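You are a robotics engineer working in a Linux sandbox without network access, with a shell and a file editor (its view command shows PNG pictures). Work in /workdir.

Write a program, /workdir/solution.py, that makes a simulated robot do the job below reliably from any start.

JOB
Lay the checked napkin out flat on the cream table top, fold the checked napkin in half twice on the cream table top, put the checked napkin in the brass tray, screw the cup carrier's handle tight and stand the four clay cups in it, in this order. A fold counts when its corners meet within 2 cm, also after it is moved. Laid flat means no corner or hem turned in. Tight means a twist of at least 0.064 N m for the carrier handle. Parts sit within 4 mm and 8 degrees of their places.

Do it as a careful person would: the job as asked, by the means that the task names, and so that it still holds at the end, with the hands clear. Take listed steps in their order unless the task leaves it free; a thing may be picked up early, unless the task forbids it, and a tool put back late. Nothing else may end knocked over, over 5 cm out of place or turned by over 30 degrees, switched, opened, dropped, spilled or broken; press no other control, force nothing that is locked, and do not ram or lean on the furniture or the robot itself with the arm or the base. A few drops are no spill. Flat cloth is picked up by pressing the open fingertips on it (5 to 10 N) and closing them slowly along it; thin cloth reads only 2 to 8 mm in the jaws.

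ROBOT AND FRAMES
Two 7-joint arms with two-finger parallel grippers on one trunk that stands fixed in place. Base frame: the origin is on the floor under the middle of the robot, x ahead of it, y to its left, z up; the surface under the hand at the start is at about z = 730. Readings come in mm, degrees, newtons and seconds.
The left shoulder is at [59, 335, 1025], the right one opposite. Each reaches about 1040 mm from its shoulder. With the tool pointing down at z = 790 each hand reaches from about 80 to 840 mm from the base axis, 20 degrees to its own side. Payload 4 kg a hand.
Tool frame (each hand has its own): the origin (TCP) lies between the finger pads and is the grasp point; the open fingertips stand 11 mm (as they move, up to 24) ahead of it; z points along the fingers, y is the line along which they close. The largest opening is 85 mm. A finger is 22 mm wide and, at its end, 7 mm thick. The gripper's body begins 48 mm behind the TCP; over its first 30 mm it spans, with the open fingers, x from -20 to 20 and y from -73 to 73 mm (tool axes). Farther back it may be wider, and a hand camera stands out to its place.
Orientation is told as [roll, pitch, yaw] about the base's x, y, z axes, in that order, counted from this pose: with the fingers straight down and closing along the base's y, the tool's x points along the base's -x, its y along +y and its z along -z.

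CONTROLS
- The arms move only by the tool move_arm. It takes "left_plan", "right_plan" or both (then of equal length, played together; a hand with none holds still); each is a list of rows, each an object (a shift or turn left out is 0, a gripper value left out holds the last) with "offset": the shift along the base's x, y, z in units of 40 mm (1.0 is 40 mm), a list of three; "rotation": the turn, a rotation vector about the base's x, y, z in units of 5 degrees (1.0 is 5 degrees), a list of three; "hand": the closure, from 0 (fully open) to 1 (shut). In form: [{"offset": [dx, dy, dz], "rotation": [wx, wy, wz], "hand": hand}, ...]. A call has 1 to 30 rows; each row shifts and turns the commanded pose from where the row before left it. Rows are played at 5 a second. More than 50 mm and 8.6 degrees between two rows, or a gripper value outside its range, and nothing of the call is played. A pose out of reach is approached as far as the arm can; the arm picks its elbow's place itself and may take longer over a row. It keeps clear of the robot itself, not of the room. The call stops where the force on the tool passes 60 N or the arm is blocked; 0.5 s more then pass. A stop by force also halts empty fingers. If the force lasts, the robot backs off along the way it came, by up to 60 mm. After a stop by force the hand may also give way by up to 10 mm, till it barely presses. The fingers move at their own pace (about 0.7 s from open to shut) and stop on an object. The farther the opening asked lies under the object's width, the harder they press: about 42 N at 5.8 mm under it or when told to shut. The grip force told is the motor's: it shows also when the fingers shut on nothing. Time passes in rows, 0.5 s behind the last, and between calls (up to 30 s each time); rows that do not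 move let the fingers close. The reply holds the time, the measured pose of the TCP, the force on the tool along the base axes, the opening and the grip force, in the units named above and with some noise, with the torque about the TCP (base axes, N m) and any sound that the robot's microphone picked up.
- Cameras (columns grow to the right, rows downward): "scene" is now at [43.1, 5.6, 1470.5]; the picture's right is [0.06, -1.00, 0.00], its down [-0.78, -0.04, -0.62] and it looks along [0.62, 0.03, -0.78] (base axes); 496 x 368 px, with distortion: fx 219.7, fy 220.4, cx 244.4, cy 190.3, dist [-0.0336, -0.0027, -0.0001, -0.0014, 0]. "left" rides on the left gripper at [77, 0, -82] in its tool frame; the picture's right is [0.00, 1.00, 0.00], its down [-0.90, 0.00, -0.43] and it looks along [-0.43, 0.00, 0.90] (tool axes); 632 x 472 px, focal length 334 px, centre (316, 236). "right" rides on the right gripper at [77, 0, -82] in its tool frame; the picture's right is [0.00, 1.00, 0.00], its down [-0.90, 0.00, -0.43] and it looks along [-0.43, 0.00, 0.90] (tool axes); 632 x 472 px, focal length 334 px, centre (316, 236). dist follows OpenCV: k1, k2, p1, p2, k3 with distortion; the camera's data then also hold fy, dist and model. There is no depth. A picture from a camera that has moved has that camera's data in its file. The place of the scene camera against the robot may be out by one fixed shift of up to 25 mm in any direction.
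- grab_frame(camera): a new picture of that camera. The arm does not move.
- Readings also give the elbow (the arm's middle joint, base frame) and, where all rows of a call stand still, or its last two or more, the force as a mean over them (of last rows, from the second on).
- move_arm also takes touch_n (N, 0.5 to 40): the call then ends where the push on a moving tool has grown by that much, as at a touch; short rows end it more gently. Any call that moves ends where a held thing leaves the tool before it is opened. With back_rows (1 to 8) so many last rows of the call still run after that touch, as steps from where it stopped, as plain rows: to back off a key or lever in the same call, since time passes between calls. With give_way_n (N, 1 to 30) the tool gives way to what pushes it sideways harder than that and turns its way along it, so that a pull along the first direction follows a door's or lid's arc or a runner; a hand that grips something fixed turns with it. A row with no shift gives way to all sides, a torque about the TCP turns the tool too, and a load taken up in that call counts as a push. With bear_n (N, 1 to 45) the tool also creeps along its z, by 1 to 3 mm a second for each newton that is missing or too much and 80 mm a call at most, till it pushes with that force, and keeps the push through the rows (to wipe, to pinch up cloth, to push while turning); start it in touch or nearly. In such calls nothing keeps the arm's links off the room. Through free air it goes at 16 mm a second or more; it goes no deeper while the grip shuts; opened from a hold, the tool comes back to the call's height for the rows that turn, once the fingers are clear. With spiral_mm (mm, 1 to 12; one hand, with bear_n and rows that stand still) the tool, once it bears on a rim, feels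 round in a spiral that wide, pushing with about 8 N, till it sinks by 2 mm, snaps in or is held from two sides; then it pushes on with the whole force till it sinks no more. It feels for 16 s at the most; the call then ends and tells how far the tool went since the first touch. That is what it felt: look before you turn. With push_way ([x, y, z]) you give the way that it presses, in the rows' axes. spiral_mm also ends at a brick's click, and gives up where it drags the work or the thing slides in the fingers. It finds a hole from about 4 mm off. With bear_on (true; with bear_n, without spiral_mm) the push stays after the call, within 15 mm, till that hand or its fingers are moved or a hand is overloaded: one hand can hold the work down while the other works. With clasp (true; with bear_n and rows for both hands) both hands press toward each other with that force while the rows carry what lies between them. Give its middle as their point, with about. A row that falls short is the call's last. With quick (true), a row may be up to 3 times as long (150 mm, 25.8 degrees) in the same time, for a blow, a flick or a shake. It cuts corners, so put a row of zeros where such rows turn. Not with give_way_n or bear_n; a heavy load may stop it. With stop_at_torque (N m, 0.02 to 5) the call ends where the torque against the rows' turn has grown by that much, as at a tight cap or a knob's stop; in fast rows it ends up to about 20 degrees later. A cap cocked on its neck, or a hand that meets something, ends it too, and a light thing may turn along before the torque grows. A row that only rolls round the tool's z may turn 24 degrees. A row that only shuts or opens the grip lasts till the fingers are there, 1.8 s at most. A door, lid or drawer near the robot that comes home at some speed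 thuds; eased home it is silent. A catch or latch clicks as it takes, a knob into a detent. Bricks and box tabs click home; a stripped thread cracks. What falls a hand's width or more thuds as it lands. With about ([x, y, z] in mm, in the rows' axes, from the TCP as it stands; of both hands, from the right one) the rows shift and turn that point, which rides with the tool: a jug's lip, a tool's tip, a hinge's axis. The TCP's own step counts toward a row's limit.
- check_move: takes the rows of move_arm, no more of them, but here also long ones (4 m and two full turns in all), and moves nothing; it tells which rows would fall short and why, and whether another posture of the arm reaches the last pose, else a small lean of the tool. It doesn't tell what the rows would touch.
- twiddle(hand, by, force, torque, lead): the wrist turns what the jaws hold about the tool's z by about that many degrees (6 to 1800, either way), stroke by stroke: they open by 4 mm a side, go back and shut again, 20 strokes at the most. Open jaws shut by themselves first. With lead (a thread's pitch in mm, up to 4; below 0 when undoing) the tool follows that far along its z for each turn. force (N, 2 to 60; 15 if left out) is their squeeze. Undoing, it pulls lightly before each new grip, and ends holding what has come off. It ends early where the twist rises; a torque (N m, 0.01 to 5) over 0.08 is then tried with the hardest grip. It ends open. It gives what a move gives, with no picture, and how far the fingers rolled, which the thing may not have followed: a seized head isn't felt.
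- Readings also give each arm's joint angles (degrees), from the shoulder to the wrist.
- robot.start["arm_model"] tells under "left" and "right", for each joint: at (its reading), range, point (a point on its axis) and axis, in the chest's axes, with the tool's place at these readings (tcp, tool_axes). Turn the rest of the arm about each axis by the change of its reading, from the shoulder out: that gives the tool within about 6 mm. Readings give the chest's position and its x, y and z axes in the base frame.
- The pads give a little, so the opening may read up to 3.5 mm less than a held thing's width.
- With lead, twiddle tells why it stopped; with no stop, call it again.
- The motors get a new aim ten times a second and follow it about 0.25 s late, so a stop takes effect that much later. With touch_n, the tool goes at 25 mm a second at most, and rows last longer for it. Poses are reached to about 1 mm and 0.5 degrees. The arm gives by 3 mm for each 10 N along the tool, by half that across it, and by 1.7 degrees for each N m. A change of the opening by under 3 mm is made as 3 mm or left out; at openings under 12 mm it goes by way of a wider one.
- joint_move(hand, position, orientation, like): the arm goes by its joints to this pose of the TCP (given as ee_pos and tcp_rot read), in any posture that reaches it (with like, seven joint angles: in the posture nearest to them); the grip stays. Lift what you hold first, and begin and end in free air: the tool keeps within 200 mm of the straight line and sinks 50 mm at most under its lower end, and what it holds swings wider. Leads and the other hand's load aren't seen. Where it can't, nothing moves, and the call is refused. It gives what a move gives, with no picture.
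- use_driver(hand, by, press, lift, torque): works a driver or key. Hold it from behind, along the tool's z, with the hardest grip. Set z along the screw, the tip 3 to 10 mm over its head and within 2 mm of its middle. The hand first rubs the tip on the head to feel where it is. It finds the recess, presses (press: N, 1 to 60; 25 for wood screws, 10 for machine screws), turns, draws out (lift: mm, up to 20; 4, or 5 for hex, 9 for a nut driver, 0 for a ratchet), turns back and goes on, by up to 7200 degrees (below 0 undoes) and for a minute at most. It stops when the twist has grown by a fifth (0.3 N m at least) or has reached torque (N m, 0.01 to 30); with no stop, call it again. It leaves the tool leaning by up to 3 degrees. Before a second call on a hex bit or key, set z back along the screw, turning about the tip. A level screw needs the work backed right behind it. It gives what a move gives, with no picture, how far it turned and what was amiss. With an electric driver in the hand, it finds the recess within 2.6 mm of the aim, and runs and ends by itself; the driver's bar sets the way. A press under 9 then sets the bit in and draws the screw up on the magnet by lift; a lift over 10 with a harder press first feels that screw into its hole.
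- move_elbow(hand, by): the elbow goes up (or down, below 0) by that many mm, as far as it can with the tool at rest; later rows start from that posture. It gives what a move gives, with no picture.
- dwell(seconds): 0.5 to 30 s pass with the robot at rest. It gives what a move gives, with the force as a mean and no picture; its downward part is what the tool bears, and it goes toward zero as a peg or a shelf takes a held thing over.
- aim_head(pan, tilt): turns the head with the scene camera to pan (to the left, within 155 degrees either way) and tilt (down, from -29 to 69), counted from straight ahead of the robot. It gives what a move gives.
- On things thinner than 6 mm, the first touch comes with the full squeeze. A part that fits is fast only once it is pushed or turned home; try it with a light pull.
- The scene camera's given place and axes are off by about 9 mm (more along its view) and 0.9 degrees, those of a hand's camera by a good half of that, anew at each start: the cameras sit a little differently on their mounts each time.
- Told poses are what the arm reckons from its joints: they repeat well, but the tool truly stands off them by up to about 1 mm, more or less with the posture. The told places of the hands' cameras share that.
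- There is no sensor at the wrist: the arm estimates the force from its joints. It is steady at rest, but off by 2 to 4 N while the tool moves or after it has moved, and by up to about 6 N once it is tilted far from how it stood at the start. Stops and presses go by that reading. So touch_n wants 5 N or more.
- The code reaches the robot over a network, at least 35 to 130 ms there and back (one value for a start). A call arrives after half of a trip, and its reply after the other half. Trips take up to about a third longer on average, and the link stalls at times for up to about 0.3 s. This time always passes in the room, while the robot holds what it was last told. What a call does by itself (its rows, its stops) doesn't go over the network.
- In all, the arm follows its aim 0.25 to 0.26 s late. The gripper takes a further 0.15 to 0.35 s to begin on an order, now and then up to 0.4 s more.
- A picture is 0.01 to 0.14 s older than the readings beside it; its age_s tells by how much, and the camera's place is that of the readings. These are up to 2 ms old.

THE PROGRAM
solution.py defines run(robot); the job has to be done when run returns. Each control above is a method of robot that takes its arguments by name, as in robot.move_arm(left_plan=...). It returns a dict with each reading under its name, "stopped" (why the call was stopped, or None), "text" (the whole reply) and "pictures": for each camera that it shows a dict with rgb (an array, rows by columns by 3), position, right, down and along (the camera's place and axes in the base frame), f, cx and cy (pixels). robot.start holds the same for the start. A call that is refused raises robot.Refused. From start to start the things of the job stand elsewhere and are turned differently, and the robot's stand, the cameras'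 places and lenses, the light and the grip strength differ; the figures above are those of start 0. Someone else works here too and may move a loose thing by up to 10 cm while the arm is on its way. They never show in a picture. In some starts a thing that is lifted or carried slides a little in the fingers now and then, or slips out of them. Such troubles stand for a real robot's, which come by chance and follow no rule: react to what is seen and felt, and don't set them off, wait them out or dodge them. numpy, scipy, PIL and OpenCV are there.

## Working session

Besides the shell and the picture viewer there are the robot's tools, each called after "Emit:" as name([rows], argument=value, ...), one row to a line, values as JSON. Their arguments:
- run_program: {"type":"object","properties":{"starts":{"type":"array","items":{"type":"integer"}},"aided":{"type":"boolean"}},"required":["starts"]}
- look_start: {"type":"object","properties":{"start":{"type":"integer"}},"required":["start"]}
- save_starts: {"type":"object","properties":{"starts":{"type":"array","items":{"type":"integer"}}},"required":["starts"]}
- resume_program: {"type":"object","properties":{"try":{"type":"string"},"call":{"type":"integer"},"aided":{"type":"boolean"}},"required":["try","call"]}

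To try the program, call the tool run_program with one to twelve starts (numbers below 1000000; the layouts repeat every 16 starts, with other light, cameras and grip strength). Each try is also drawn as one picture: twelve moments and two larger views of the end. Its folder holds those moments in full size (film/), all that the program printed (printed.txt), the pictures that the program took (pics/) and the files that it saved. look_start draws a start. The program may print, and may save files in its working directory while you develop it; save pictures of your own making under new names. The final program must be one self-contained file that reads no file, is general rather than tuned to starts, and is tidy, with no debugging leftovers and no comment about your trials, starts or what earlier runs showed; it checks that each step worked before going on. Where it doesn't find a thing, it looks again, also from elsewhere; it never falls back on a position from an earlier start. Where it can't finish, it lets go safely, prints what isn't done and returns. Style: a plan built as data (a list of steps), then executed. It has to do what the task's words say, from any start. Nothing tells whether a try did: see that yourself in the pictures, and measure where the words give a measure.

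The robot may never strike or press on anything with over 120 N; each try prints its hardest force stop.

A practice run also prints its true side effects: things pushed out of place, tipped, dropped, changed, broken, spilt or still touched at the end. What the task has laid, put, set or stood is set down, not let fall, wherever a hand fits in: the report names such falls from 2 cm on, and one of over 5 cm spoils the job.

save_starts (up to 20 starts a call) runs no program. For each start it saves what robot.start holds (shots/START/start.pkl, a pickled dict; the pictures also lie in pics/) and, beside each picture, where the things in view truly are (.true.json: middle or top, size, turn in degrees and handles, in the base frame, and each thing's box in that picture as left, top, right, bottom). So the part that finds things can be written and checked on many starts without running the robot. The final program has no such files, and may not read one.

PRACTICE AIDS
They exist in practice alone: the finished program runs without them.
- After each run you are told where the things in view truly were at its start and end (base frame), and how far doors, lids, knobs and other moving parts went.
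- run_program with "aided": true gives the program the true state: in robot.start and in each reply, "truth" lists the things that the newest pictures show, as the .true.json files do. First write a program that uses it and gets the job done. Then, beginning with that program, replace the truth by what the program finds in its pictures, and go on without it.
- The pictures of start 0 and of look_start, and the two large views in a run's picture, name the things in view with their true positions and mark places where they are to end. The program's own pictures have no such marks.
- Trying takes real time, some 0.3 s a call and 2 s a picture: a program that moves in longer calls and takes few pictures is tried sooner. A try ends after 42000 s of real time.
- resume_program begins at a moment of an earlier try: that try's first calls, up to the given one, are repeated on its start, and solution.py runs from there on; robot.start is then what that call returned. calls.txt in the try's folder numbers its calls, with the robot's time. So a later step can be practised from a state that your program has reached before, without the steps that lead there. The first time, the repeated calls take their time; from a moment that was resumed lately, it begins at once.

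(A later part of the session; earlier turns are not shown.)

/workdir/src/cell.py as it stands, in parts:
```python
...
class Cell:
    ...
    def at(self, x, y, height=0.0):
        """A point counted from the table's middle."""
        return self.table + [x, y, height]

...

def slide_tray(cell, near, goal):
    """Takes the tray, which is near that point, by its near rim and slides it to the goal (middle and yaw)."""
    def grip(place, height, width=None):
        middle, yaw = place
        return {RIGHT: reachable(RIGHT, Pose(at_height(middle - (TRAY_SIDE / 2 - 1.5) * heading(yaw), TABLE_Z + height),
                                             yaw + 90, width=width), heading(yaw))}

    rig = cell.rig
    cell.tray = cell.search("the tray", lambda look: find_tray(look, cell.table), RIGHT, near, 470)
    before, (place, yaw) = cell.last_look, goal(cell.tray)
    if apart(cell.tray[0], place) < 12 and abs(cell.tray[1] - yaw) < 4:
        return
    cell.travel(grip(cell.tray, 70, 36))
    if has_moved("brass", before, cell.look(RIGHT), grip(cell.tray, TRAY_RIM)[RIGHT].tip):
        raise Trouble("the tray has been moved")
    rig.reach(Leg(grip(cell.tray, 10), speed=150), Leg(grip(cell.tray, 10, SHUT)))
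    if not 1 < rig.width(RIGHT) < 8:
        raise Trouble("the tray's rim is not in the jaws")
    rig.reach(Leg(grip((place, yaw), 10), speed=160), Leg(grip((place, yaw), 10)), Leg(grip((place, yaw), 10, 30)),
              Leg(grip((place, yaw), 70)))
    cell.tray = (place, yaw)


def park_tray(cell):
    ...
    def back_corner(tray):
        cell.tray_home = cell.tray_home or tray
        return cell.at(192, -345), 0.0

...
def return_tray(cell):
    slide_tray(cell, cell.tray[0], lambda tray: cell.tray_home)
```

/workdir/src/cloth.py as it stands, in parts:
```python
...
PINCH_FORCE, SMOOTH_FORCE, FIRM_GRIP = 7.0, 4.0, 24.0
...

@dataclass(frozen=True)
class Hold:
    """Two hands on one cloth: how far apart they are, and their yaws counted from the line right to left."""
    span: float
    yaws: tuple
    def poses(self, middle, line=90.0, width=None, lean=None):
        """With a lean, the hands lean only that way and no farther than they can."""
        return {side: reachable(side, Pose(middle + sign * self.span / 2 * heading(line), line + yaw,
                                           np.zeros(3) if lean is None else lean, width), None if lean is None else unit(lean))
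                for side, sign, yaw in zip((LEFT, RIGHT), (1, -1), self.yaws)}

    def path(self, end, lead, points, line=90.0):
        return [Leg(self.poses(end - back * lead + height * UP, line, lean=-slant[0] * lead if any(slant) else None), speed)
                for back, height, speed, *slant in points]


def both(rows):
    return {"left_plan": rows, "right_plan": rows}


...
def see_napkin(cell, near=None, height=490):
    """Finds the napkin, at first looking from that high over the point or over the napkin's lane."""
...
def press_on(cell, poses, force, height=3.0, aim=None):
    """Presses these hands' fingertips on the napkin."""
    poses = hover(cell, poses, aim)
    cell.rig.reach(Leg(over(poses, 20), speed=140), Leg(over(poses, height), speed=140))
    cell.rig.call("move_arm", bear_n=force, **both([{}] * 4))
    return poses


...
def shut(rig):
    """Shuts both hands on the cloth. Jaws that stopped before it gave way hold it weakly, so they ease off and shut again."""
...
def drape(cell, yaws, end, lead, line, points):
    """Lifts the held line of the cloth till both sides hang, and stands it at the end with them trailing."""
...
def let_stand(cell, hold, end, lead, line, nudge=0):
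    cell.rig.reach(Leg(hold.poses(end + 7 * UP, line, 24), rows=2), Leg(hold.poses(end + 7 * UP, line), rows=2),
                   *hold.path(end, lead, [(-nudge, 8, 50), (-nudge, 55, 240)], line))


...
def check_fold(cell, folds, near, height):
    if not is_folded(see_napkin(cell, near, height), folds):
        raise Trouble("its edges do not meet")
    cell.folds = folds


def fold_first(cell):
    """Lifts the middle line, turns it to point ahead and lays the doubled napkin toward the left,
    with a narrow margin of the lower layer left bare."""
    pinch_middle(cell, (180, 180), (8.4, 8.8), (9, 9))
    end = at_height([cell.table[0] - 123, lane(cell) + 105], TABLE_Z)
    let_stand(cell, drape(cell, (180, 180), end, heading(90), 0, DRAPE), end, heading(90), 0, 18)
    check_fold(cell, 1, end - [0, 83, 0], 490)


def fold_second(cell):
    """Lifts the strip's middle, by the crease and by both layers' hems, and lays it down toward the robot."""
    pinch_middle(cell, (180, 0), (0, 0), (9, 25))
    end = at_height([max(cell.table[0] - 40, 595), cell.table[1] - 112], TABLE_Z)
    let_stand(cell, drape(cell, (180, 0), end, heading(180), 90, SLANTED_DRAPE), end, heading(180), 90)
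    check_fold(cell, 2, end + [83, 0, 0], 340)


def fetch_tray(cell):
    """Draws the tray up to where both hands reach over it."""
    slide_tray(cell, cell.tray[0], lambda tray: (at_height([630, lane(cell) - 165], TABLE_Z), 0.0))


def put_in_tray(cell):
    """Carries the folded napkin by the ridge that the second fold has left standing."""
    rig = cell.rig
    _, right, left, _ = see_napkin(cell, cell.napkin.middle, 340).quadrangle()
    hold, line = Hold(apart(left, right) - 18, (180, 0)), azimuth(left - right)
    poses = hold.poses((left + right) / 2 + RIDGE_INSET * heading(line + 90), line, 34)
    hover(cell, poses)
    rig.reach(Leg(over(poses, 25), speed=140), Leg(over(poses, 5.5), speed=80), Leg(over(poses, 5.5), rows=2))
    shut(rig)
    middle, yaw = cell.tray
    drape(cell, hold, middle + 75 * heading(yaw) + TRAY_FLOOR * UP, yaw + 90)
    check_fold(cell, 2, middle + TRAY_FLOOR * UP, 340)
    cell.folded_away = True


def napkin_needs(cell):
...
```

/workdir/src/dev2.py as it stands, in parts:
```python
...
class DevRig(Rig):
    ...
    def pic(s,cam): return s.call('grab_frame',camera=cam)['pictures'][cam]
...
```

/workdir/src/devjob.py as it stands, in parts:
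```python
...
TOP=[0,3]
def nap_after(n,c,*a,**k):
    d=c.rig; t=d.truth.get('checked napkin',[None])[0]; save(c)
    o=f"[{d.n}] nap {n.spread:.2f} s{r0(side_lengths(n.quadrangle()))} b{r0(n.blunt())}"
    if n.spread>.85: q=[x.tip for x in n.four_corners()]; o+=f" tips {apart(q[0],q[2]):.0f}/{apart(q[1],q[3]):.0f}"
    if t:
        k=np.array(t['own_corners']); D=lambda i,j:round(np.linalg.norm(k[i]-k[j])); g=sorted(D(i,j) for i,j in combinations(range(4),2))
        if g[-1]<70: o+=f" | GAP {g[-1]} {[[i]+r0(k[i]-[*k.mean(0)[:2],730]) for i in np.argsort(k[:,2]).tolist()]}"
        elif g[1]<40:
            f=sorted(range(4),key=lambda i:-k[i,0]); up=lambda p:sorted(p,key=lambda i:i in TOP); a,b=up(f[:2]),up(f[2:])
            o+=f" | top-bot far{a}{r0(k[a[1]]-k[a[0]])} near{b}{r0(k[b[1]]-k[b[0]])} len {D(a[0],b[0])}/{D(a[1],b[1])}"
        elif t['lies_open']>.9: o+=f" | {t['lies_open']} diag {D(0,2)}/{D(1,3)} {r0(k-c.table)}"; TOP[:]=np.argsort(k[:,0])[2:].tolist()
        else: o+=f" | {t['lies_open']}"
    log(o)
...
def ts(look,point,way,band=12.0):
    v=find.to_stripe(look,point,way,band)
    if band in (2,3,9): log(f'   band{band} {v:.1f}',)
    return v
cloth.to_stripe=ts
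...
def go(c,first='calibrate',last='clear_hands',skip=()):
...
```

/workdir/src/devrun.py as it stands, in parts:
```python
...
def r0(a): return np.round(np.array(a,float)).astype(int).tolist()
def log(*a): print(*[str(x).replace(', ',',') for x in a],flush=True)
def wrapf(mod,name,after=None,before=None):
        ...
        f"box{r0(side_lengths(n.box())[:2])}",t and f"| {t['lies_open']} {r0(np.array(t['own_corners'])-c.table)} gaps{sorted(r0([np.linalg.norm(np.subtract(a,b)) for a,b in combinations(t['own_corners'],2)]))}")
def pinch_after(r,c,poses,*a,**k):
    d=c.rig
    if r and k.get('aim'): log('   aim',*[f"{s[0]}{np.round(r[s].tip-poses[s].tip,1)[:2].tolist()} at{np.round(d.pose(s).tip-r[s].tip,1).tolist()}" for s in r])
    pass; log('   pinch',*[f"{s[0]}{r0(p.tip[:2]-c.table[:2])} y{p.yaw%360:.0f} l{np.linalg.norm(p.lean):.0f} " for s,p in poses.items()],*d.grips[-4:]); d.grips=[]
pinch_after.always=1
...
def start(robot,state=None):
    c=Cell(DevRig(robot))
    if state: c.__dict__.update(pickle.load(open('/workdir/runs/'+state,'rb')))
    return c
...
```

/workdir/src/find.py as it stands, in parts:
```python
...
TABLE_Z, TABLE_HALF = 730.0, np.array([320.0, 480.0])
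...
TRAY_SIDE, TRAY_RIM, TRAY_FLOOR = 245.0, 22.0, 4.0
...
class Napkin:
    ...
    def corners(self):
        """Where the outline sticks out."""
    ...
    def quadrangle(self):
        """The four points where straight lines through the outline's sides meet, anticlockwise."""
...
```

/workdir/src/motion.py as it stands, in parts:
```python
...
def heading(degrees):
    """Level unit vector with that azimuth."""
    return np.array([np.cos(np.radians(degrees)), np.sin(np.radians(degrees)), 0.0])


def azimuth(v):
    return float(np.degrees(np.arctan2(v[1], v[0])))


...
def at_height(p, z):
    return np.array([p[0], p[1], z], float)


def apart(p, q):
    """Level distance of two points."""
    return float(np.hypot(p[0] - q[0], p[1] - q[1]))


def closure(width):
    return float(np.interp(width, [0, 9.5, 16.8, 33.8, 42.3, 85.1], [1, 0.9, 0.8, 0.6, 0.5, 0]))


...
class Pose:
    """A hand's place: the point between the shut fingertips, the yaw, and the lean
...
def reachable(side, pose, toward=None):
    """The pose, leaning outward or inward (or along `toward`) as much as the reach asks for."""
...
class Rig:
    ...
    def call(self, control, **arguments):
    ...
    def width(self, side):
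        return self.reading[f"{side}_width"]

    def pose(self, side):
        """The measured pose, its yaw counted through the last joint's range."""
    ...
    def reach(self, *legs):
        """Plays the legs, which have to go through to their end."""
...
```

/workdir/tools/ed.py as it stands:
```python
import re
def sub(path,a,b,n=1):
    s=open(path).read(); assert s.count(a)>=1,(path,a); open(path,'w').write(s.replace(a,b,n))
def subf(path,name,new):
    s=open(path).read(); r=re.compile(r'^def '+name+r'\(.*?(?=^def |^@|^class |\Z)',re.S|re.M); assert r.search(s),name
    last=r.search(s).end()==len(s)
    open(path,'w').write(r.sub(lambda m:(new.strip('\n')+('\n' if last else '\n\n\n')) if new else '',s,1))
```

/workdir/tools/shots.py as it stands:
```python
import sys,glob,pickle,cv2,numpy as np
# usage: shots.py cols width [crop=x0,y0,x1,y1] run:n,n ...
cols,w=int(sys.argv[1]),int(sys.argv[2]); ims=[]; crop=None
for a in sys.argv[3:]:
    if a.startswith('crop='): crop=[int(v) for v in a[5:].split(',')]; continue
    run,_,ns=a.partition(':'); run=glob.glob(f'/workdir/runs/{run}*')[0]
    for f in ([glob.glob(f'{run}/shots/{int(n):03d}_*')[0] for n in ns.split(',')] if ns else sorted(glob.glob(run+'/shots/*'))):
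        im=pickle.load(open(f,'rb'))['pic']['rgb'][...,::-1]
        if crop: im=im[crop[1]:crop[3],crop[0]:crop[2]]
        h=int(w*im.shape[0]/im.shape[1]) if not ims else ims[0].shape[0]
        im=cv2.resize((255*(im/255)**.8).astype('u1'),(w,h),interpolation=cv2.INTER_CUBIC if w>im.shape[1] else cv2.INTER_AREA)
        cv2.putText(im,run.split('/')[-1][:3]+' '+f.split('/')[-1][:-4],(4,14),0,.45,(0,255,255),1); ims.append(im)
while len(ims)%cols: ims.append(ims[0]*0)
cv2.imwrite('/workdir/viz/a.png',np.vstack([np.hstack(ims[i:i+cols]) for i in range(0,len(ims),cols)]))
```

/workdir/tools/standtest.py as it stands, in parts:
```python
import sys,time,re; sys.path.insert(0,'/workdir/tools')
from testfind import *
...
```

View /workdir/viz/a.png

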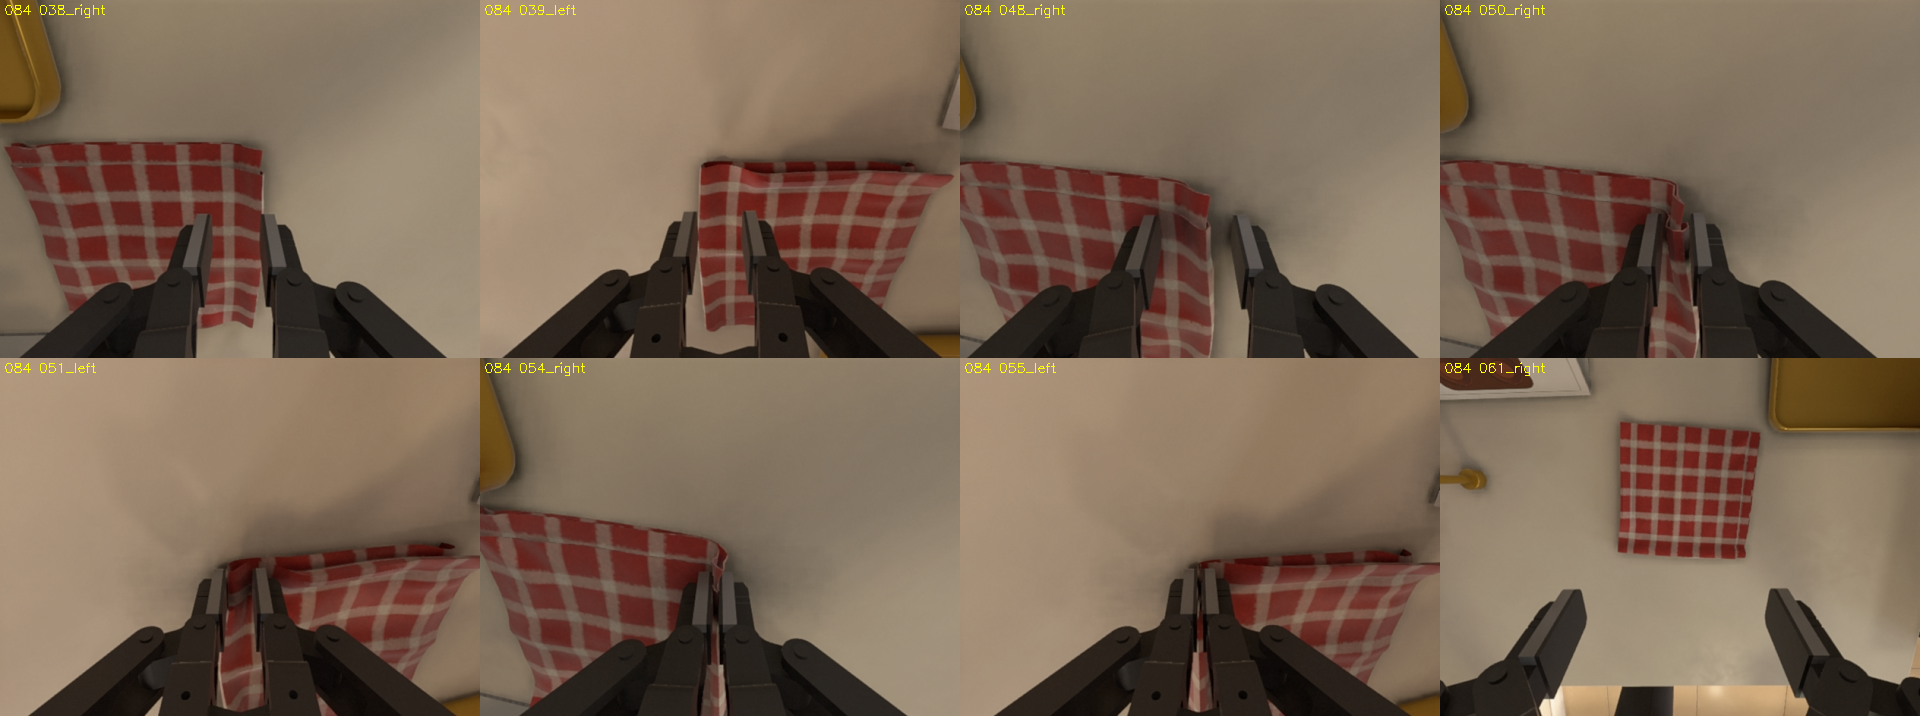

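```bash
cd /workdir
cat > /tmp/e.py <<'E'
import sys; sys.path.insert(0,'/workdir/tools')
from ed import *
p='/workdir/src/cloth.py'
sub(p,'''

@dataclass(frozen=True)
class Hold''','''TRAY_DRAPE = [(195, 200, 240), (195, 185, 100), (185, 160, 100), (105, 118, 180), (42, 32, 180), (0, 7, 110)]
SCOOP_OPENING, SCOOP_BITE, SCOOP_LEAN = 36.0, 26.0, 12.0
FIRST_FOLD, SECOND_FOLD = ((0, 0), (9, 9)), ((0, 0), (9, 24))


@dataclass(frozen=True)
class Hold''')
sub(p,'(8.4, 8.8), (9, 9))','*FIRST_FOLD)')
sub(p,'(0, 0), (9, 25))','*SECOND_FOLD)')
subf(p,'fetch_tray','''
def fetch_tray(cell):
    """Draws the tray round to the near side of the folded napkin, where both hands reach over it."""
    place = at_height(cell.napkin.middle - [255, 0, 0], TABLE_Z)
    place[0] = max(place[0], cell.table[0] - 200)
    slide_tray(cell, cell.tray[0], lambda tray: [(at_height([place[0], tray[0][1]], TABLE_Z), 0.0), (place, 0.0)])


def scoop(cell):
    """Pinches the folded napkin's crease. The finger on top stands still, so that no layer slides over another."""
    right, _, _, left = see_napkin(cell, cell.napkin.middle, 340).quadrangle()
    line = azimuth(left - right)
    inward = heading(line - 90)
    middle = (left + right) / 2 + 8 * heading(line) + (SCOOP_BITE - SCOOP_OPENING / 2) * inward
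    press_on(cell, Hold(apart(left, right) - 34, (180, 0)).poses(middle, line, SCOOP_OPENING, SCOOP_LEAN * inward), PINCH_FORCE, 8)
    widths, step = np.linspace(SCOOP_OPENING, 14, 7, retstep=True)
    rows = [{"offset": (-step / 2 * inward / 40).tolist(), "hand": closure(width)} for width in widths[1:]]
    cell.rig.call("move_arm", bear_n=PINCH_FORCE, **both(rows + [{}]))
    shut(cell.rig)
''')
subf(p,'put_in_tray','''
def put_in_tray(cell):
    """Carries the folded napkin by its crease."""
    scoop(cell)
    middle, yaw = cell.tray
    end, lead = middle - 72 * heading(yaw) + TRAY_FLOOR * UP, heading(yaw + 180)
    let_stand(cell, drape(cell, (180, 0), end, lead, yaw + 90, TRAY_DRAPE), end, lead, yaw + 90)
    check_fold(cell, 2, middle + TRAY_FLOOR * UP, 340)
    cell.folded_away = True
''')
p='/workdir/src/cell.py'
sub(p,'''slides it to the goal (middle and yaw)."""''','''slides it through the places (middle and yaw)
    that the route gives for it."""''')
sub(p,'def slide_tray(cell, near, goal):','def slide_tray(cell, near, route):')
sub(p,'''    before, (place, yaw) = cell.last_look, goal(cell.tray)
''','''    before, places = cell.last_look, route(cell.tray)
    place, yaw = places[-1]
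''')
sub(p,'''    rig.reach(Leg(grip((place, yaw), 10), speed=160), Leg(grip((place, yaw), 10)), Leg(grip((place, yaw), 10, 30)),
              Leg(grip((place, yaw), 70)))''','''    rig.reach(*(Leg(grip(stop, 10), speed=160) for stop in places), Leg(grip((place, yaw), 10)),
              Leg(grip((place, yaw), 10, 30)), Leg(grip((place, yaw), 70)))''')
sub(p,'return cell.at(192, -345), 0.0','return [(cell.at(192, -345), 0.0)]')
sub(p,'lambda tray: cell.tray_home)','lambda tray: [cell.tray_home])')
p='/workdir/src/devjob.py'
sub(p,'RIG=[]\n','''RIG=[]
def stack(c,tag,flat=False):
    d=c.rig; d.pic(RIGHT); k=d.corners()-at_height(d.pose(RIGHT).tip,730)
    q=np.c_[k[:,0],-k[:,1],k[:,2]]; g=max(np.linalg.norm(a-b) for a,b in combinations(k,2))
    o=sorted(range(4),key=lambda i:(q[i,0]>0,(i in TOP)!=(q[i,0]<0))) if flat else ORDER
    ORDER[:]=o
    log(f'   [{d.n}] {tag} w{d.width(LEFT)}/{d.width(RIGHT)}','' if flat else f'gap {g:.0f}',*[f'{n}{r0(q[i])}' for n,i in zip('ABCD',o)])
ORDER=[0,1,2,3]
def before_drape(c,yaws,*a):
    if yaws==(180,0): stack(c,'held',a[-1] is not cloth.TRAY_DRAPE)
def after_drape(r,c,yaws,*a):
    if yaws==(180,0): stack(c,'laid')
wrapf(cloth,'drape',after_drape,before_drape)
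wrapf(cloth,'scoop',lambda r,c:(log('   scoop',*c.rig.grips[-3:]),c.rig.grips.clear()))
''')
sub(p,"{[[i]+r0(k[i]-[*k.mean(0)[:2],730]) for i in np.argsort(k[:,2]).tolist()]}","{[r0((k[i]-[*k.mean(0)[:2],730])*[1,-1,1]) for i in ORDER]}")
sub(p,"""    if band in (2,3,9): log(f'   band{band} {v:.1f}',)
""","""    if band in (2,3,9): BANDS.append(round(v,1))
""")
sub(p,"def ts(","BANDS=devrun.BANDS\ndef ts(")
p='/workdir/src/devrun.py'
sub(p,"""for s in r])
""","""for s in r],BANDS); BANDS.clear()
""")
sub(p,"def pinch_after","BANDS=[]\ndef pinch_after")
E
python3 /tmp/e.py; grep -n "free_corner" src/*.py | head
cat > solution.py <<'E'
import sys; sys.path.insert(0,'/workdir/src')
from devjob import *
def run(robot):
    go(start(robot),last='return_tray')
E
python3 -c "
import sys; sys.path.insert(0,'/workdir/src')
from devjob import *
for T in ([570,10],[570,110],[720,10],[720,110]):
    x=max(max(T[0]-40,595)+83-255,T[0]-200)
    end=at_height([x-72,T[1]-112],734)
    print(T,[[round(np.linalg.norm(p.lean)) for p in l.goals.values()] for l in Hold(135,(180,0)).path(end,heading(180),TRAY_DRAPE)],
      [round(np.linalg.norm(p.lean)) for p in Hold(135,(180,0)).poses(at_height([max(T[0]-40,595),T[1]-112],738),90,30,12*heading(0)).values()], reachable(RIGHT,Pose(at_height([x-121,T[1]-112],740),90),heading(0)).lean)
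"
```

```text
src/find.py:435:def free_corner(look, table, way):
[570, 10] [[0, 0], [0, 0], [0, 0], [0, 0], [0, 0], [0, 0]] [12, 12] [0. 0. 0.]
[570, 110] [[0, 0], [0, 0], [0, 0], [0, 0], [0, 0], [0, 0]] [12, 12] [0. 0. 0.]
[720, 10] [[4, 0], [3, 0], [0, 0], [0, 0], [0, 0], [0, 0]] [12, 12] [0. 0. 0.]
[720, 110] [[0, 0], [0, 0], [0, 0], [0, 0], [0, 0], [0, 0]] [12, 12] [0. 0. 0.]
```

Emit:
run_program(starts=[402,406,408,413], aided=true)

```text
start 402: the program ran to its end; ended at 266 s after 129 calls; force stops 1, the hardest at 60 N; side effects: none; picture: runs/085_start402/film.png
truly, at the start (base frame, mm): checked napkin middle [586.0, 86.0, 746.0], its own corners [[675.0, 157.0, 731.0], [566.0, 108.0, 730.0], [499.0, -10.0, 731.0], [620.0, 60.0, 730.0]], 18% lying open; cream table top top [670.0, 110.0, 730.0], turned -90.0 degrees; tea tray top [645.0, -193.0, 734.0], turned -94.0 degrees; cup carrier middle [478.0, 336.0, 753.0], turned 74.0 degrees; clay tea cup middle [631.0, 526.0, 762.0], turned -108.0 degrees; clay tea cup middle [509.0, 520.0, 762.0], turned -166.0 degrees; clay tea cup middle [718.0, 511.0, 762.0], turned 89.0 degrees; clay tea cup middle [684.0, 367.0, 762.0], turned -141.0 degrees; carrier handle middle [626.0, 251.0, 793.0], turned -118.0 degrees; brass tray middle [645.0, -193.0, 741.0], turned -94.0 degrees; carrier leaflet middle [866.0, 360.0, 863.0], turned -89.0 degrees
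truly, at the end (base frame, mm): checked napkin middle [634.0, -189.0, 738.0], its own corners [[718.0, -278.0, 739.0], [718.0, -269.0, 735.0], [719.0, -263.0, 736.0], [676.0, -266.0, 735.0]], 25% lying open; cream table top top [670.0, 110.0, 730.0], turned -90.0 degrees; tea tray top [645.0, -191.0, 734.0], turned -93.0 degrees; cup carrier middle [478.0, 336.0, 753.0], turned 74.0 degrees; clay tea cup middle [631.0, 526.0, 762.0], turned -108.0 degrees; clay tea cup middle [509.0, 520.0, 762.0], turned -166.0 degrees; clay tea cup middle [718.0, 511.0, 762.0], turned 89.0 degrees; clay tea cup middle [684.0, 367.0, 762.0], turned -141.0 degrees; carrier handle middle [626.0, 251.0, 793.0], turned -118.0 degrees; brass tray middle [645.0, -191.0, 741.0], turned -93.0 degrees; carrier leaflet middle [866.0, 360.0, 863.0], turned -89.0 degrees
truly, parts that move: microwave door turns from 0 (shut) to 100 (open) degrees: 0 at the start, 0 to 0 on the way, 0 at the end; microwave turntable turns from 0 (shut) to 90 (open) degrees: 0 at the start, 0 to 0 on the way, 0 at the end
y270 l0  r[-122,-140] y90 l0  46.6:3.1,4,9/3.1,13,8 48.4:2.3,31,2/2.7,31,-2
   [67] held w2.3/2.7  A[-149,19,3] B[-151,17,1] C[152,21,2] D[152,23,10]
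   [70] laid w2.0/2.3 gap 40 A[111,8,1] B[148,3,1] C[148,12,1] D[150,18,5]
[73] nap 0.25 s[169,175,162,163] b[3,1,11,6] | GAP 41 [[-29,-2,1],[9,-8,2],[8,2,1],[11,8,6]]
[73] t=162 rt=2447 done fold_second
[81] nap 0.25 s[169,176,162,163] b[3,1,12,7] | GAP 41 [[-29,-2,1],[9,-8,2],[8,2,1],[11,8,6]]
  stopped: stopped in row 3 (right hand): the force on the tool passed its limit at 60 N (the readings are from after the stop); the commanded pose is now the me
  SHORT by 13 ["left joints allow a turn about the tool's z of: [340.0, -100.0]", "right joints allow a turn about the tool's z of: [100.0, -330.0]", 'stops so far: 1, the hardest at 60 N'] [[617.0, 65.0, 751.0], [622.0, -64.0, 751.0]] [30.6, 50.9, 4.0, 81.7, 4.3, 37.6, -123.2]
Could not put the napkin in the tray: the arm was stopped: stopped in row 3 (right hand): the force on the tool passed its limit at 60 N (the readings are from after the stop); the commanded pose is now the measured one.
[91] nap 0.24 s[169,174,154,164] b[6,1,11,1] | GAP 41 [[-29,-2,1],[9,-8,2],[8,2,1],[11,8,6]]
[95] nap 0.25 s[168,175,163,163] b[2,1,12,7] | GAP 41 [[-29,-2,1],[9,-8,2],[8,2,1],[11,8,6]]
  SHORT by 13 ["left joints allow a turn about the tool's z of: [340.0, -100.0]", "right joints allow a turn about the tool's z of: [100.0, -330.0]", 'stops so far: 1, the hardest at 60 N'] [[618.0, 64.0, 751.0], [625.0, -64.0, 740.0]] [31.7, 50.9, 5.7, 81.7, 2.2, 37.3, -122.6]
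Could not put the napkin in the tray: the left hand fell short of [617.0, 65.0, 738.0].
  SHORT by 13 ["left joints allow a turn about the tool's z of: [330.0, -90.0]", "right joints allow a turn about the tool's z of: [90.0, -320.0]", 'stops so far: 1, the hardest at 60 N'] [[617.0, 64.0, 952.0], [623.0, -64.0, 964.0]] [32.6, 37.1, 7.6, 68.3, 1.4, 64.4, -120.0]
[105] nap 0.24 s[168,174,153,164] b[6,2,10,1] | GAP 41 [[-29,-2,1],[9,-8,2],[8,2,1],[11,8,6]]
[109] nap 0.25 s[169,176,162,162] b[3,1,12,6] | GAP 41 [[-29,-2,1],[9,-8,2],[8,2,1],[11,8,6]]
   scoop 40.3:5.1,5,4/2.7,30,4 42.5:2.3,30,0/2.7,30,4
   [117] held w2.3/2.7 gap 40 A[113,4,1] B[150,-4,2] C[150,4,1] D[152,10,5]
   [120] laid w2.3/2.7 gap 45 A[108,10,4] B[151,5,6] C[151,11,6] D[152,20,8]
[123] nap 0.25 s[167,175,166,165] b[1,1,12,10] | GAP 44 [[-32,-2,5],[11,-6,6],[11,0,6],[11,8,9]]
[123] t=254 rt=3448 done put_in_tray
The job is done.
elbow room 215

start 406: the program ran to its end; ended at 267 s after 124 calls; force stops 0; side effects: none; picture: runs/085_start406/film.png
truly, at the start (base frame, mm): checked napkin middle [600.0, 60.0, 744.0], its own corners [[685.0, 146.0, 731.0], [582.0, 100.0, 731.0], [510.0, -40.0, 731.0], [644.0, 30.0, 733.0]], 17% lying open; cream table top top [620.0, 60.0, 730.0], turned -90.0 degrees; tea tray top [544.0, -261.0, 734.0], turned -93.0 degrees; cup carrier middle [456.0, 259.0, 753.0], turned -174.0 degrees; clay tea cup middle [533.0, 439.0, 762.0], turned -114.0 degrees; clay tea cup middle [642.0, 255.0, 762.0], turned -108.0 degrees; clay tea cup middle [371.0, 427.0, 762.0], turned 178.0 degrees; clay tea cup middle [659.0, 364.0, 762.0], turned -91.0 degrees; carrier handle middle [588.0, 349.0, 793.0], turned -87.0 degrees; brass tray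 middle [544.0, -261.0, 741.0], turned -93.0 degrees; carrier leaflet middle [812.0, 274.0, 863.0], turned -87.0 degrees
truly, at the end (base frame, mm): checked napkin middle [536.0, -257.0, 737.0], its own corners [[620.0, -339.0, 746.0], [620.0, -329.0, 743.0], [617.0, -340.0, 738.0], [614.0, -339.0, 735.0]], 25% lying open; cream table top top [620.0, 60.0, 730.0], turned -90.0 degrees; tea tray top [545.0, -256.0, 734.0], turned -93.0 degrees; cup carrier middle [456.0, 259.0, 753.0], turned -174.0 degrees; clay tea cup middle [533.0, 439.0, 762.0], turned -114.0 degrees; clay tea cup middle [642.0, 255.0, 762.0], turned -108.0 degrees; clay tea cup middle [371.0, 427.0, 762.0], turned 178.0 degrees; clay tea cup middle [659.0, 364.0, 762.0], turned -91.0 degrees; carrier handle middle [588.0, 349.0, 793.0], turned -87.0 degrees; brass tray middle [545.0, -256.0, 741.0], turned -93.0 degrees; carrier leaflet middle [812.0, 274.0, 863.0], turned -87.0 degrees
truly, parts that move: microwave door turns from 0 (shut) to 100 (open) degrees: 0 at the start, 0 to 0 on the way, 0 at the end; microwave turntable turns from 0 (shut) to 90 (open) degrees: 0 at the start, 0 to 0 on the way, 0 at the end
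[8] t=23 rt=50 done survey
[16] nap 0.16 s[85,222,99,219] b[15,4,19,5] | 0.17
   pinch l[46,74] y205 l0  r[-49,-104] y113 l0  49.8:3.2,7,7/2.2,32,6 51.6:2.5,32,-1/2.2,32,6
   laid 1 330 rt608
[29] nap 0.40 s[126,430,205,288] b[15,42,7,35] | 0.42
   pinch l[-116,-38] y156 l0  r[1,-310] y258 l0  84.6:2.2,12,8/2.5,6,7 86.6:1.4,32,-1/2.2,32,3
   laid -1 294 rt1079
[41] nap 0.92 s[323,323,319,322] b[5,30,1,0] tips 457/428 | 0.93 diag 472/401 [[31,72,8],[-293,58,4],[-292,-272,10],[10,-205,1]]
   pinch l[-279,42] y130 l0  r[-276,-252] y226 l0  13.5:6.5,16,8/2.5,6,9 15.3:2.2,31,1/2.2,31,1
   laid -1 298 rt1794
[54] nap 0.93 s[319,329,318,323] b[1,5,1,8] tips 460/439 | 0.94 diag 470/451 [[28,67,7],[-288,55,10],[-299,-270,8],[27,-267,1]]
[62] nap 0.95 s[321,328,328,327] b[1,5,1,5] tips 463/451 | 0.97 diag 472/461 [[27,69,7],[-299,62,10],[-304,-268,6],[26,-265,1]]
[70] nap 0.97 s[326,331,327,329] b[1,5,0,5] tips 461/458 | 0.98 diag 472/468 [[28,68,5],[-301,64,7],[-304,-268,5],[30,-267,1]]
[70] t=152 rt=1943 done lay_flat
   aim l[-2.8,3.5] at[0.9,-0.9,1.7] r[-1.5,-2.1] at[-0.1,0.2,1.9] [0.1,-1.3]
   pinch l[-139,54] y270 l0  r[-137,-258] y270 l0  64.2:2.9,6,13/2.2,12,10 66.6:2.2,32,-0/2.2,32,1
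[82] nap 0.49 s[335,163,331,165] b[5,1,0,2] | top-bot far[1,0][1,-8,5] near[2,3][1,-4,3] len 335/335
[82] t=180 rt=2455 done fold_first
   aim l[-2.8,-3.0] at[1.9,-1.8,2.1] r[-1.6,-2.9] at[0.9,0.6,2.3] [-0.1,-0.1,-0.0,-1.3]
   pinch l[-124,-5] y270 l0  r[-124,-136] y90 l0  93.5:2.9,9,9/3.2,15,8 95.5:2.5,32,-0/2.9,32,1
   [90] held w2.5/2.9  A[-149,20,4] B[-150,16,1] C[151,13,8] D[152,21,12]
   [93] laid w2.5/2.5 gap 17 A[141,24,1] B[143,24,5] C[152,13,8] D[151,26,9]
[96] nap 0.25 s[168,165,167,165] b[1,1,1,7] | GAP 17 [[-6,2,1],[-4,2,5],[5,-9,8],[5,4,10]]
[96] t=209 rt=3279 done fold_second
[104] nap 0.25 s[168,166,167,165] b[1,1,1,7] | GAP 17 [[-6,2,1],[-4,2,5],[5,-9,8],[5,4,10]]
   scoop 42.8:6.5,8,5/2.9,32,4 44.5:2.5,32,3/2.9,32,4
   [112] held w2.5/2.9 gap 18 A[141,26,1] B[144,26,5] C[151,13,8] D[149,24,11]
   [115] laid w2.5/2.5 gap 14 A[146,18,5] B[148,19,8] C[151,8,13] D[152,18,16]
[118] nap 0.25 s[167,167,164,166] b[1,0,1,7] | GAP 14 [[-3,2,5],[-1,2,8],[2,-8,13],[3,2,17]]
[118] t=256 rt=3829 done put_in_tray
The job is done.
elbow room 178

start 408: the program ran to its end; ended at 264 s after 125 calls; force stops 0; side effects: none; picture: runs/085_start408/film.png
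truly, at the start (base frame, mm): checked napkin middle [649.0, 125.0, 745.0], its own corners [[698.0, 231.0, 731.0], [612.0, 155.0, 731.0], [624.0, -7.0, 731.0], [697.0, 106.0, 730.0]], 17% lying open; cream table top top [620.0, 110.0, 730.0], turned -90.0 degrees; tea tray top [592.0, -179.0, 734.0], turned -87.0 degrees; cup carrier middle [416.0, 447.0, 753.0], turned 73.0 degrees; clay tea cup middle [661.0, 404.0, 762.0], turned -86.0 degrees; clay tea cup middle [561.0, 418.0, 762.0], turned -88.0 degrees; clay tea cup middle [645.0, 257.0, 762.0], turned 23.0 degrees; clay tea cup middle [659.0, 512.0, 762.0], turned 65.0 degrees; carrier handle middle [574.0, 346.0, 793.0], turned -110.0 degrees; carrier leaflet middle [818.0, 340.0, 863.0], turned -91.0 degrees; brass tray middle [592.0, -179.0, 741.0], turned -87.0 degrees
truly, at the end (base frame, mm): checked napkin middle [583.0, -180.0, 738.0], its own corners [[684.0, -237.0, 735.0], [669.0, -258.0, 739.0], [665.0, -261.0, 739.0], [665.0, -249.0, 736.0]], 26% lying open; cream table top top [620.0, 110.0, 730.0], turned -90.0 degrees; tea tray top [592.0, -177.0, 734.0], turned -87.0 degrees; cup carrier middle [416.0, 447.0, 753.0], turned 73.0 degrees; clay tea cup middle [661.0, 404.0, 762.0], turned -86.0 degrees; clay tea cup middle [561.0, 418.0, 762.0], turned -88.0 degrees; clay tea cup middle [645.0, 257.0, 762.0], turned 23.0 degrees; clay tea cup middle [659.0, 512.0, 762.0], turned 65.0 degrees; carrier handle middle [574.0, 346.0, 793.0], turned -110.0 degrees; brass tray middle [592.0, -177.0, 741.0], turned -87.0 degrees; carrier leaflet middle [818.0, 340.0, 863.0], turned -91.0 degrees
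truly, parts that move: microwave door turns from 0 (shut) to 100 (open) degrees: 0 at the start, 0 to 0 on the way, 0 at the end
[8] t=21 rt=42 done survey
[16] nap 0.17 s[86,218,92,208] b[2,14,12,8] | 0.17
   pinch l[-9,67] y203 l0  r[15,-101] y235 l0  47.6:4.4,14,6/2.3,10,6 50.1:2.9,40,0/2.0,41,0
   laid -1 203 rt675
[29] nap 0.42 s[329,185,173,256] b[36,22,41,1] | 0.43
   pinch l[-33,-71] y180 l0  r[-243,-227] y100 l0  81.0:2.0,1,6/2.9,10,6 83.1:0.0,33,1/2.3,41,1
Taking the napkin again: the napkin is not in both hands.
[38] nap 0.41 s[347,212,144,238] b[28,24,28,8] | 0.43
   pinch l[-31,-70] y175 l0  r[-249,-224] y101 l0  97.7:2.0,41,9/2.3,41,8
   laid 1 259 rt1398
[50] nap 0.71 s[230,305,325,275] b[11,12,12,4] | 0.72
   pinch l[46,23] y49 l0  r[-251,-15] y143 l0  22.4:1.6,41,8/1.6,40,7
   laid -1 295 rt1893
[61] nap 0.93 s[320,324,322,325] b[1,3,6,2] tips 459/447 | 0.94 diag 468/453 [[-289,-285,3],[-291,49,7],[32,56,1],[35,-266,1]]
[71] nap 0.96 s[329,329,326,327] b[1,4,6,1] tips 461/458 | 0.97 diag 470/467 [[-294,-281,3],[-294,54,7],[34,56,1],[40,-272,1]]
[71] t=149 rt=1973 done lay_flat
   aim l[-3.5,1.9] at[0.7,-0.8,2.3] r[-2.2,-3.5] at[1.4,0.7,1.7] [-0.6,-2.0]
   pinch l[-131,45] y271 l0  r[-127,-265] y271 l0  62.1:2.0,11,9/2.0,35,8 64.2:1.6,41,-1/2.0,36,9
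[83] nap 0.48 s[333,166,331,159] b[4,4,0,3] | top-bot far[1,2][-3,-3,1] near[0,3][5,-1,1] len 338/330
[83] t=176 rt=2487 done fold_first
   aim l[-2.2,-10.1] at[1.6,-0.9,2.3] r[-2.5,-3.1] at[2.2,0.7,2.8] [-1.2,-1.2,-1.1,-0.8]
   pinch l[-122,-7] y271 l0  r[-120,-136] y91 l0  89.0:2.3,41,8/2.9,15,6 90.8:2.3,41,9/2.3,41,1
   [91] held w2.3/2.3  A[-150,21,3] B[-157,18,2] C[151,19,4] D[148,22,5]
   [94] laid w2.3/2.3 gap 21 A[140,19,2] B[159,11,2] C[150,25,6] D[146,27,6]
[97] nap 0.25 s[172,170,166,167] b[0,10,3,7] | GAP 21 [[-9,-1,2],[10,-9,3],[1,4,6],[-3,7,5]]
[97] t=205 rt=3251 done fold_second
[105] nap 0.25 s[172,170,166,166] b[0,9,3,7] | GAP 21 [[-9,-1,2],[10,-9,3],[1,4,6],[-3,7,5]]
   scoop 38.2:2.3,41,5/4.0,11,6 40.7:2.3,41,5/2.3,40,4
   [113] held w2.3/2.3 gap 23 A[136,18,1] B[155,9,3] C[144,22,6] D[139,25,5]
   [116] laid w2.3/2.3 gap 30 A[139,16,6] B[158,6,5] C[142,26,9] D[139,29,9]
[119] nap 0.26 s[179,175,164,164] b[0,18,4,6] | GAP 31 [[-6,-2,6],[14,-14,5],[-2,6,9],[-6,10,9]]
[119] t=252 rt=3840 done put_in_tray
The job is done.
elbow room 187

start 413: the program ran to its end; ended at 223 s after 93 calls; force stops 0; side effects: none; picture: runs/085_start413/film.png
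truly, at the start (base frame, mm): checked napkin middle [630.0, -26.0, 745.0], its own corners [[655.0, 87.0, 731.0], [609.0, -13.0, 731.0], [612.0, -164.0, 731.0], [681.0, -33.0, 733.0]], 17% lying open; cream table top top [670.0, 10.0, 730.0], turned -90.0 degrees; tea tray top [526.0, -305.0, 734.0], turned -96.0 degrees; cup carrier middle [438.0, 325.0, 753.0], turned 120.0 degrees; clay tea cup middle [603.0, 351.0, 762.0], turned -76.0 degrees; clay tea cup middle [633.0, 266.0, 762.0], turned -173.0 degrees; clay tea cup middle [690.0, 413.0, 762.0], turned 100.0 degrees; clay tea cup middle [633.0, 163.0, 762.0], turned -141.0 degrees; carrier handle middle [712.0, 255.0, 793.0], turned -69.0 degrees; brass tray middle [526.0, -305.0, 741.0], turned -96.0 degrees
truly, at the end (base frame, mm): checked napkin middle [540.0, -99.0, 732.0], its own corners [[695.0, 23.0, 738.0], [371.0, 29.0, 731.0], [372.0, -263.0, 736.0], [705.0, -258.0, 737.0]], 89% lying open; cream table top top [670.0, 10.0, 730.0], turned -90.0 degrees; tea tray top [861.0, -337.0, 734.0], turned -90.0 degrees; cup carrier middle [438.0, 325.0, 753.0], turned 120.0 degrees; clay tea cup middle [603.0, 351.0, 762.0], turned -76.0 degrees; clay tea cup middle [633.0, 266.0, 762.0], turned -173.0 degrees; clay tea cup middle [690.0, 413.0, 762.0], turned 100.0 degrees; clay tea cup middle [633.0, 163.0, 762.0], turned -141.0 degrees; carrier handle middle [712.0, 255.0, 793.0], turned -69.0 degrees; carrier leaflet middle [869.0, 240.0, 863.0], turned -89.0 degrees
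truly, parts that move: microwave turntable turns from 0 (shut) to 90 (open) degrees: 0 at the start, 0 to 0 on the way, 0 at the end; microwave door turns from 0 (shut) to 100 (open) degrees: 0 at the start, 0 to 0 on the way, 0 at the end
[6] t=20 rt=42 done survey
[14] nap 0.16 s[96,213,98,226] b[22,3,17,6] | 0.17
   pinch l[-25,59] y238 l0  r[-7,-142] y146 l0  48.2:2.9,3,10/1.9,7,7 50.1:1.9,28,2/1.6,28,3
   laid 1 292 rt546
[27] nap 0.40 s[56,373,233,305] b[23,6,24,6] | 0.41
   pinch l[-122,-42] y153 l0  r[-3,-307] y263 l0  80.4:1.9,5,6/1.9,28,6 82.3:1.6,28,1/1.9,28,6
   laid -1 297 rt1035
[40] nap 0.86 s[317,298,325,302] b[4,3,4,1] tips 451/432 | 0.88
   pinch l[22,15] y223 l0  r[16,-255] y134 l0  12.6:2.9,7,6/1.6,5,8 14.6:1.9,28,2/1.6,28,3
   laid 1 273 rt1752
[53] nap 0.85 s[294,301,323,314] b[3,1,1,3] | 0.86
   pinch l[-265,25] y148 l0  r[-264,-261] y226 l0  42.1:2.9,10,5/1.9,5,7 44.6:2.6,28,1/1.9,28,-0
   laid -1 275 rt2271
[66] nap 0.87 s[320,305,319,304] b[3,4,4,2] tips 443/436 | 0.89
   pinch l[23,24] y222 l0  r[15,-252] y137 l0  72.4:2.6,7,7/2.6,6,8 74.2:1.9,28,1/1.6,28,2
   laid 1 266 rt2937
[79] nap 0.87 s[317,295,320,316] b[4,4,1,3] tips 443/439 | 0.88
   pinch l[-266,14] y136 l0  r[-255,-271] y226 l0  2.7:2.6,5,6/1.9,8,7 4.6:1.6,28,0/1.9,28,1
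   laid -1 281 rt3533
[92] nap 0.88 s[320,305,323,305] b[1,4,3,1] tips 443/441 | 0.89
Could not lay the napkin out flat: the napkin does not lie flat.
Not done: lay the napkin out flat; fold the napkin in half; fold the napkin in half again; draw the tray up; put the napkin in the tray.
elbow room 166
```

```bash
cd /workdir
head -n 22 runs/085_start402/printed.txt; grep -n "" runs/085_start402/calls.txt | sed -n 78,104p | cut -c1-260; python3 tools/shots.py 4 480 085_start413:40,53,66,92 085_start402:60,70,73,123 085_start408:83,94,97,119
```

```text
[6] t=20 rt=39 done survey
[14] nap 0.18 s[114,189,100,222] b[25,7,15,7] | 0.18
   pinch l[-16,41] y193 l0  r[-105,-125] y110 l0  46.9:2.0,9,8/2.7,5,8 48.7:2.0,31,0/2.0,31,1
   laid 1 330 rt567
[27] nap 0.41 s[116,429,220,242] b[14,42,11,2] | 0.42
   pinch l[-127,-39] y161 l0  r[-4,-314] y253 l0  80.8:2.0,12,8/2.0,31,8 83.0:1.6,31,2/2.0,30,8
   laid -1 296 rt1097
[39] nap 0.95 s[324,325,322,328] b[2,6,3,1] tips 461/456 | 0.96 diag 467/464 [[33,58,7],[-294,52,7],[-294,-276,6],[34,-276,1]]
[47] nap 0.96 s[325,325,327,328] b[1,5,4,1] tips 462/461 | 0.97 diag 469/469 [[35,58,6],[-296,53,7],[-294,-276,6],[37,-277,1]]
[47] t=108 rt=1210 done lay_flat
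   aim l[-0.3,2.5] at[2.1,-1.4,1.8] r[-1.1,-1.8] at[1.5,0.8,1.9] [0.5,1.3]
   pinch l[-132,42] y270 l0  r[-131,-267] y270 l0  20.1:2.0,13,10/2.0,7,9 21.9:2.0,31,0/2.0,30,-0
[59] nap 0.48 s[335,162,327,162] b[6,5,1,1] | top-bot far[1,0][0,-1,8] near[2,3][2,-2,2] len 337/335
[59] t=134 rt=1817 done fold_first
   aim l[0.4,-7.3] at[1.5,-1.7,2.1] r[-0.7,-2.1] at[2.1,1.2,2.3] [0.4,0.7,0.7,1.8]
   pinch l[-122,-12] y270 l0  r[-122,-140] y90 l0  46.6:3.1,4,9/3.1,13,8 48.4:2.3,31,2/2.7,31,-2
   [67] held w2.3/2.7  A[-149,19,3] B[-151,17,1] C[152,21,2] D[152,23,10]
   [70] laid w2.0/2.3 gap 40 A[111,8,1] B[148,3,1] C[148,12,1] D[150,18,5]
[73] nap 0.25 s[169,175,162,163] b[3,1,11,6] | GAP 41 [[-29,-2,1],[9,-8,2],[8,2,1],[11,8,6]]
[73] t=162 rt=2447 done fold_second
[81] nap 0.25 s[169,176,162,163] b[3,1,12,7] | GAP 41 [[-29,-2,1],[9,-8,2],[8,2,1],[11,8,6]]
  stopped: stopped in row 3 (right hand): the force on the tool passed its limit at 60 N (the readings are from after the stop); the commanded pose is now the me
78:78 172.3 s move_arm
79:79 179.0 s move_arm
80:80 182.8 s move_arm
81:81 182.9 s grab_frame
82:82 186.9 s move_arm
83:83 187.0 s grab_frame
84:84 188.3 s move_arm
85:85 191.6 s move_arm
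86:86 195.0 s move_arm
87:87 195.2 s grab_frame
88:88 196.8 s move_arm
89:89 196.8 s grab_frame
90:90 198.8 s move_arm
91:91 198.8 s grab_frame
92:92 201.2 s move_arm
93:93 201.3 s grab_frame
94:94 203.6 s move_arm
95:95 203.6 s grab_frame
96:96 207.8 s move_arm
97:97 207.9 s grab_frame
98:98 209.1 s move_arm
99:99 213.7 s move_arm
100:100 217.8 s move_arm
101:101 217.8 s grab_frame
102:102 219.4 s move_arm
103:103 219.4 s grab_frame
104:104 221.4 s move_armTraceback (most recent call last):
  File "/workdir/tools/shots.py", line 7, in <module>
    for f in ([glob.glob(f'{run}/shots/{int(n):03d}_*')[0] for n in ns.split(',')] if ns else sorted(glob.glob(run+'/shots/*'))):
               ~~~~~~~~~~~~~~~~~~~~~~~~~~~~~~~~~~~~~~~~^^^
IndexError: list index out of range
```

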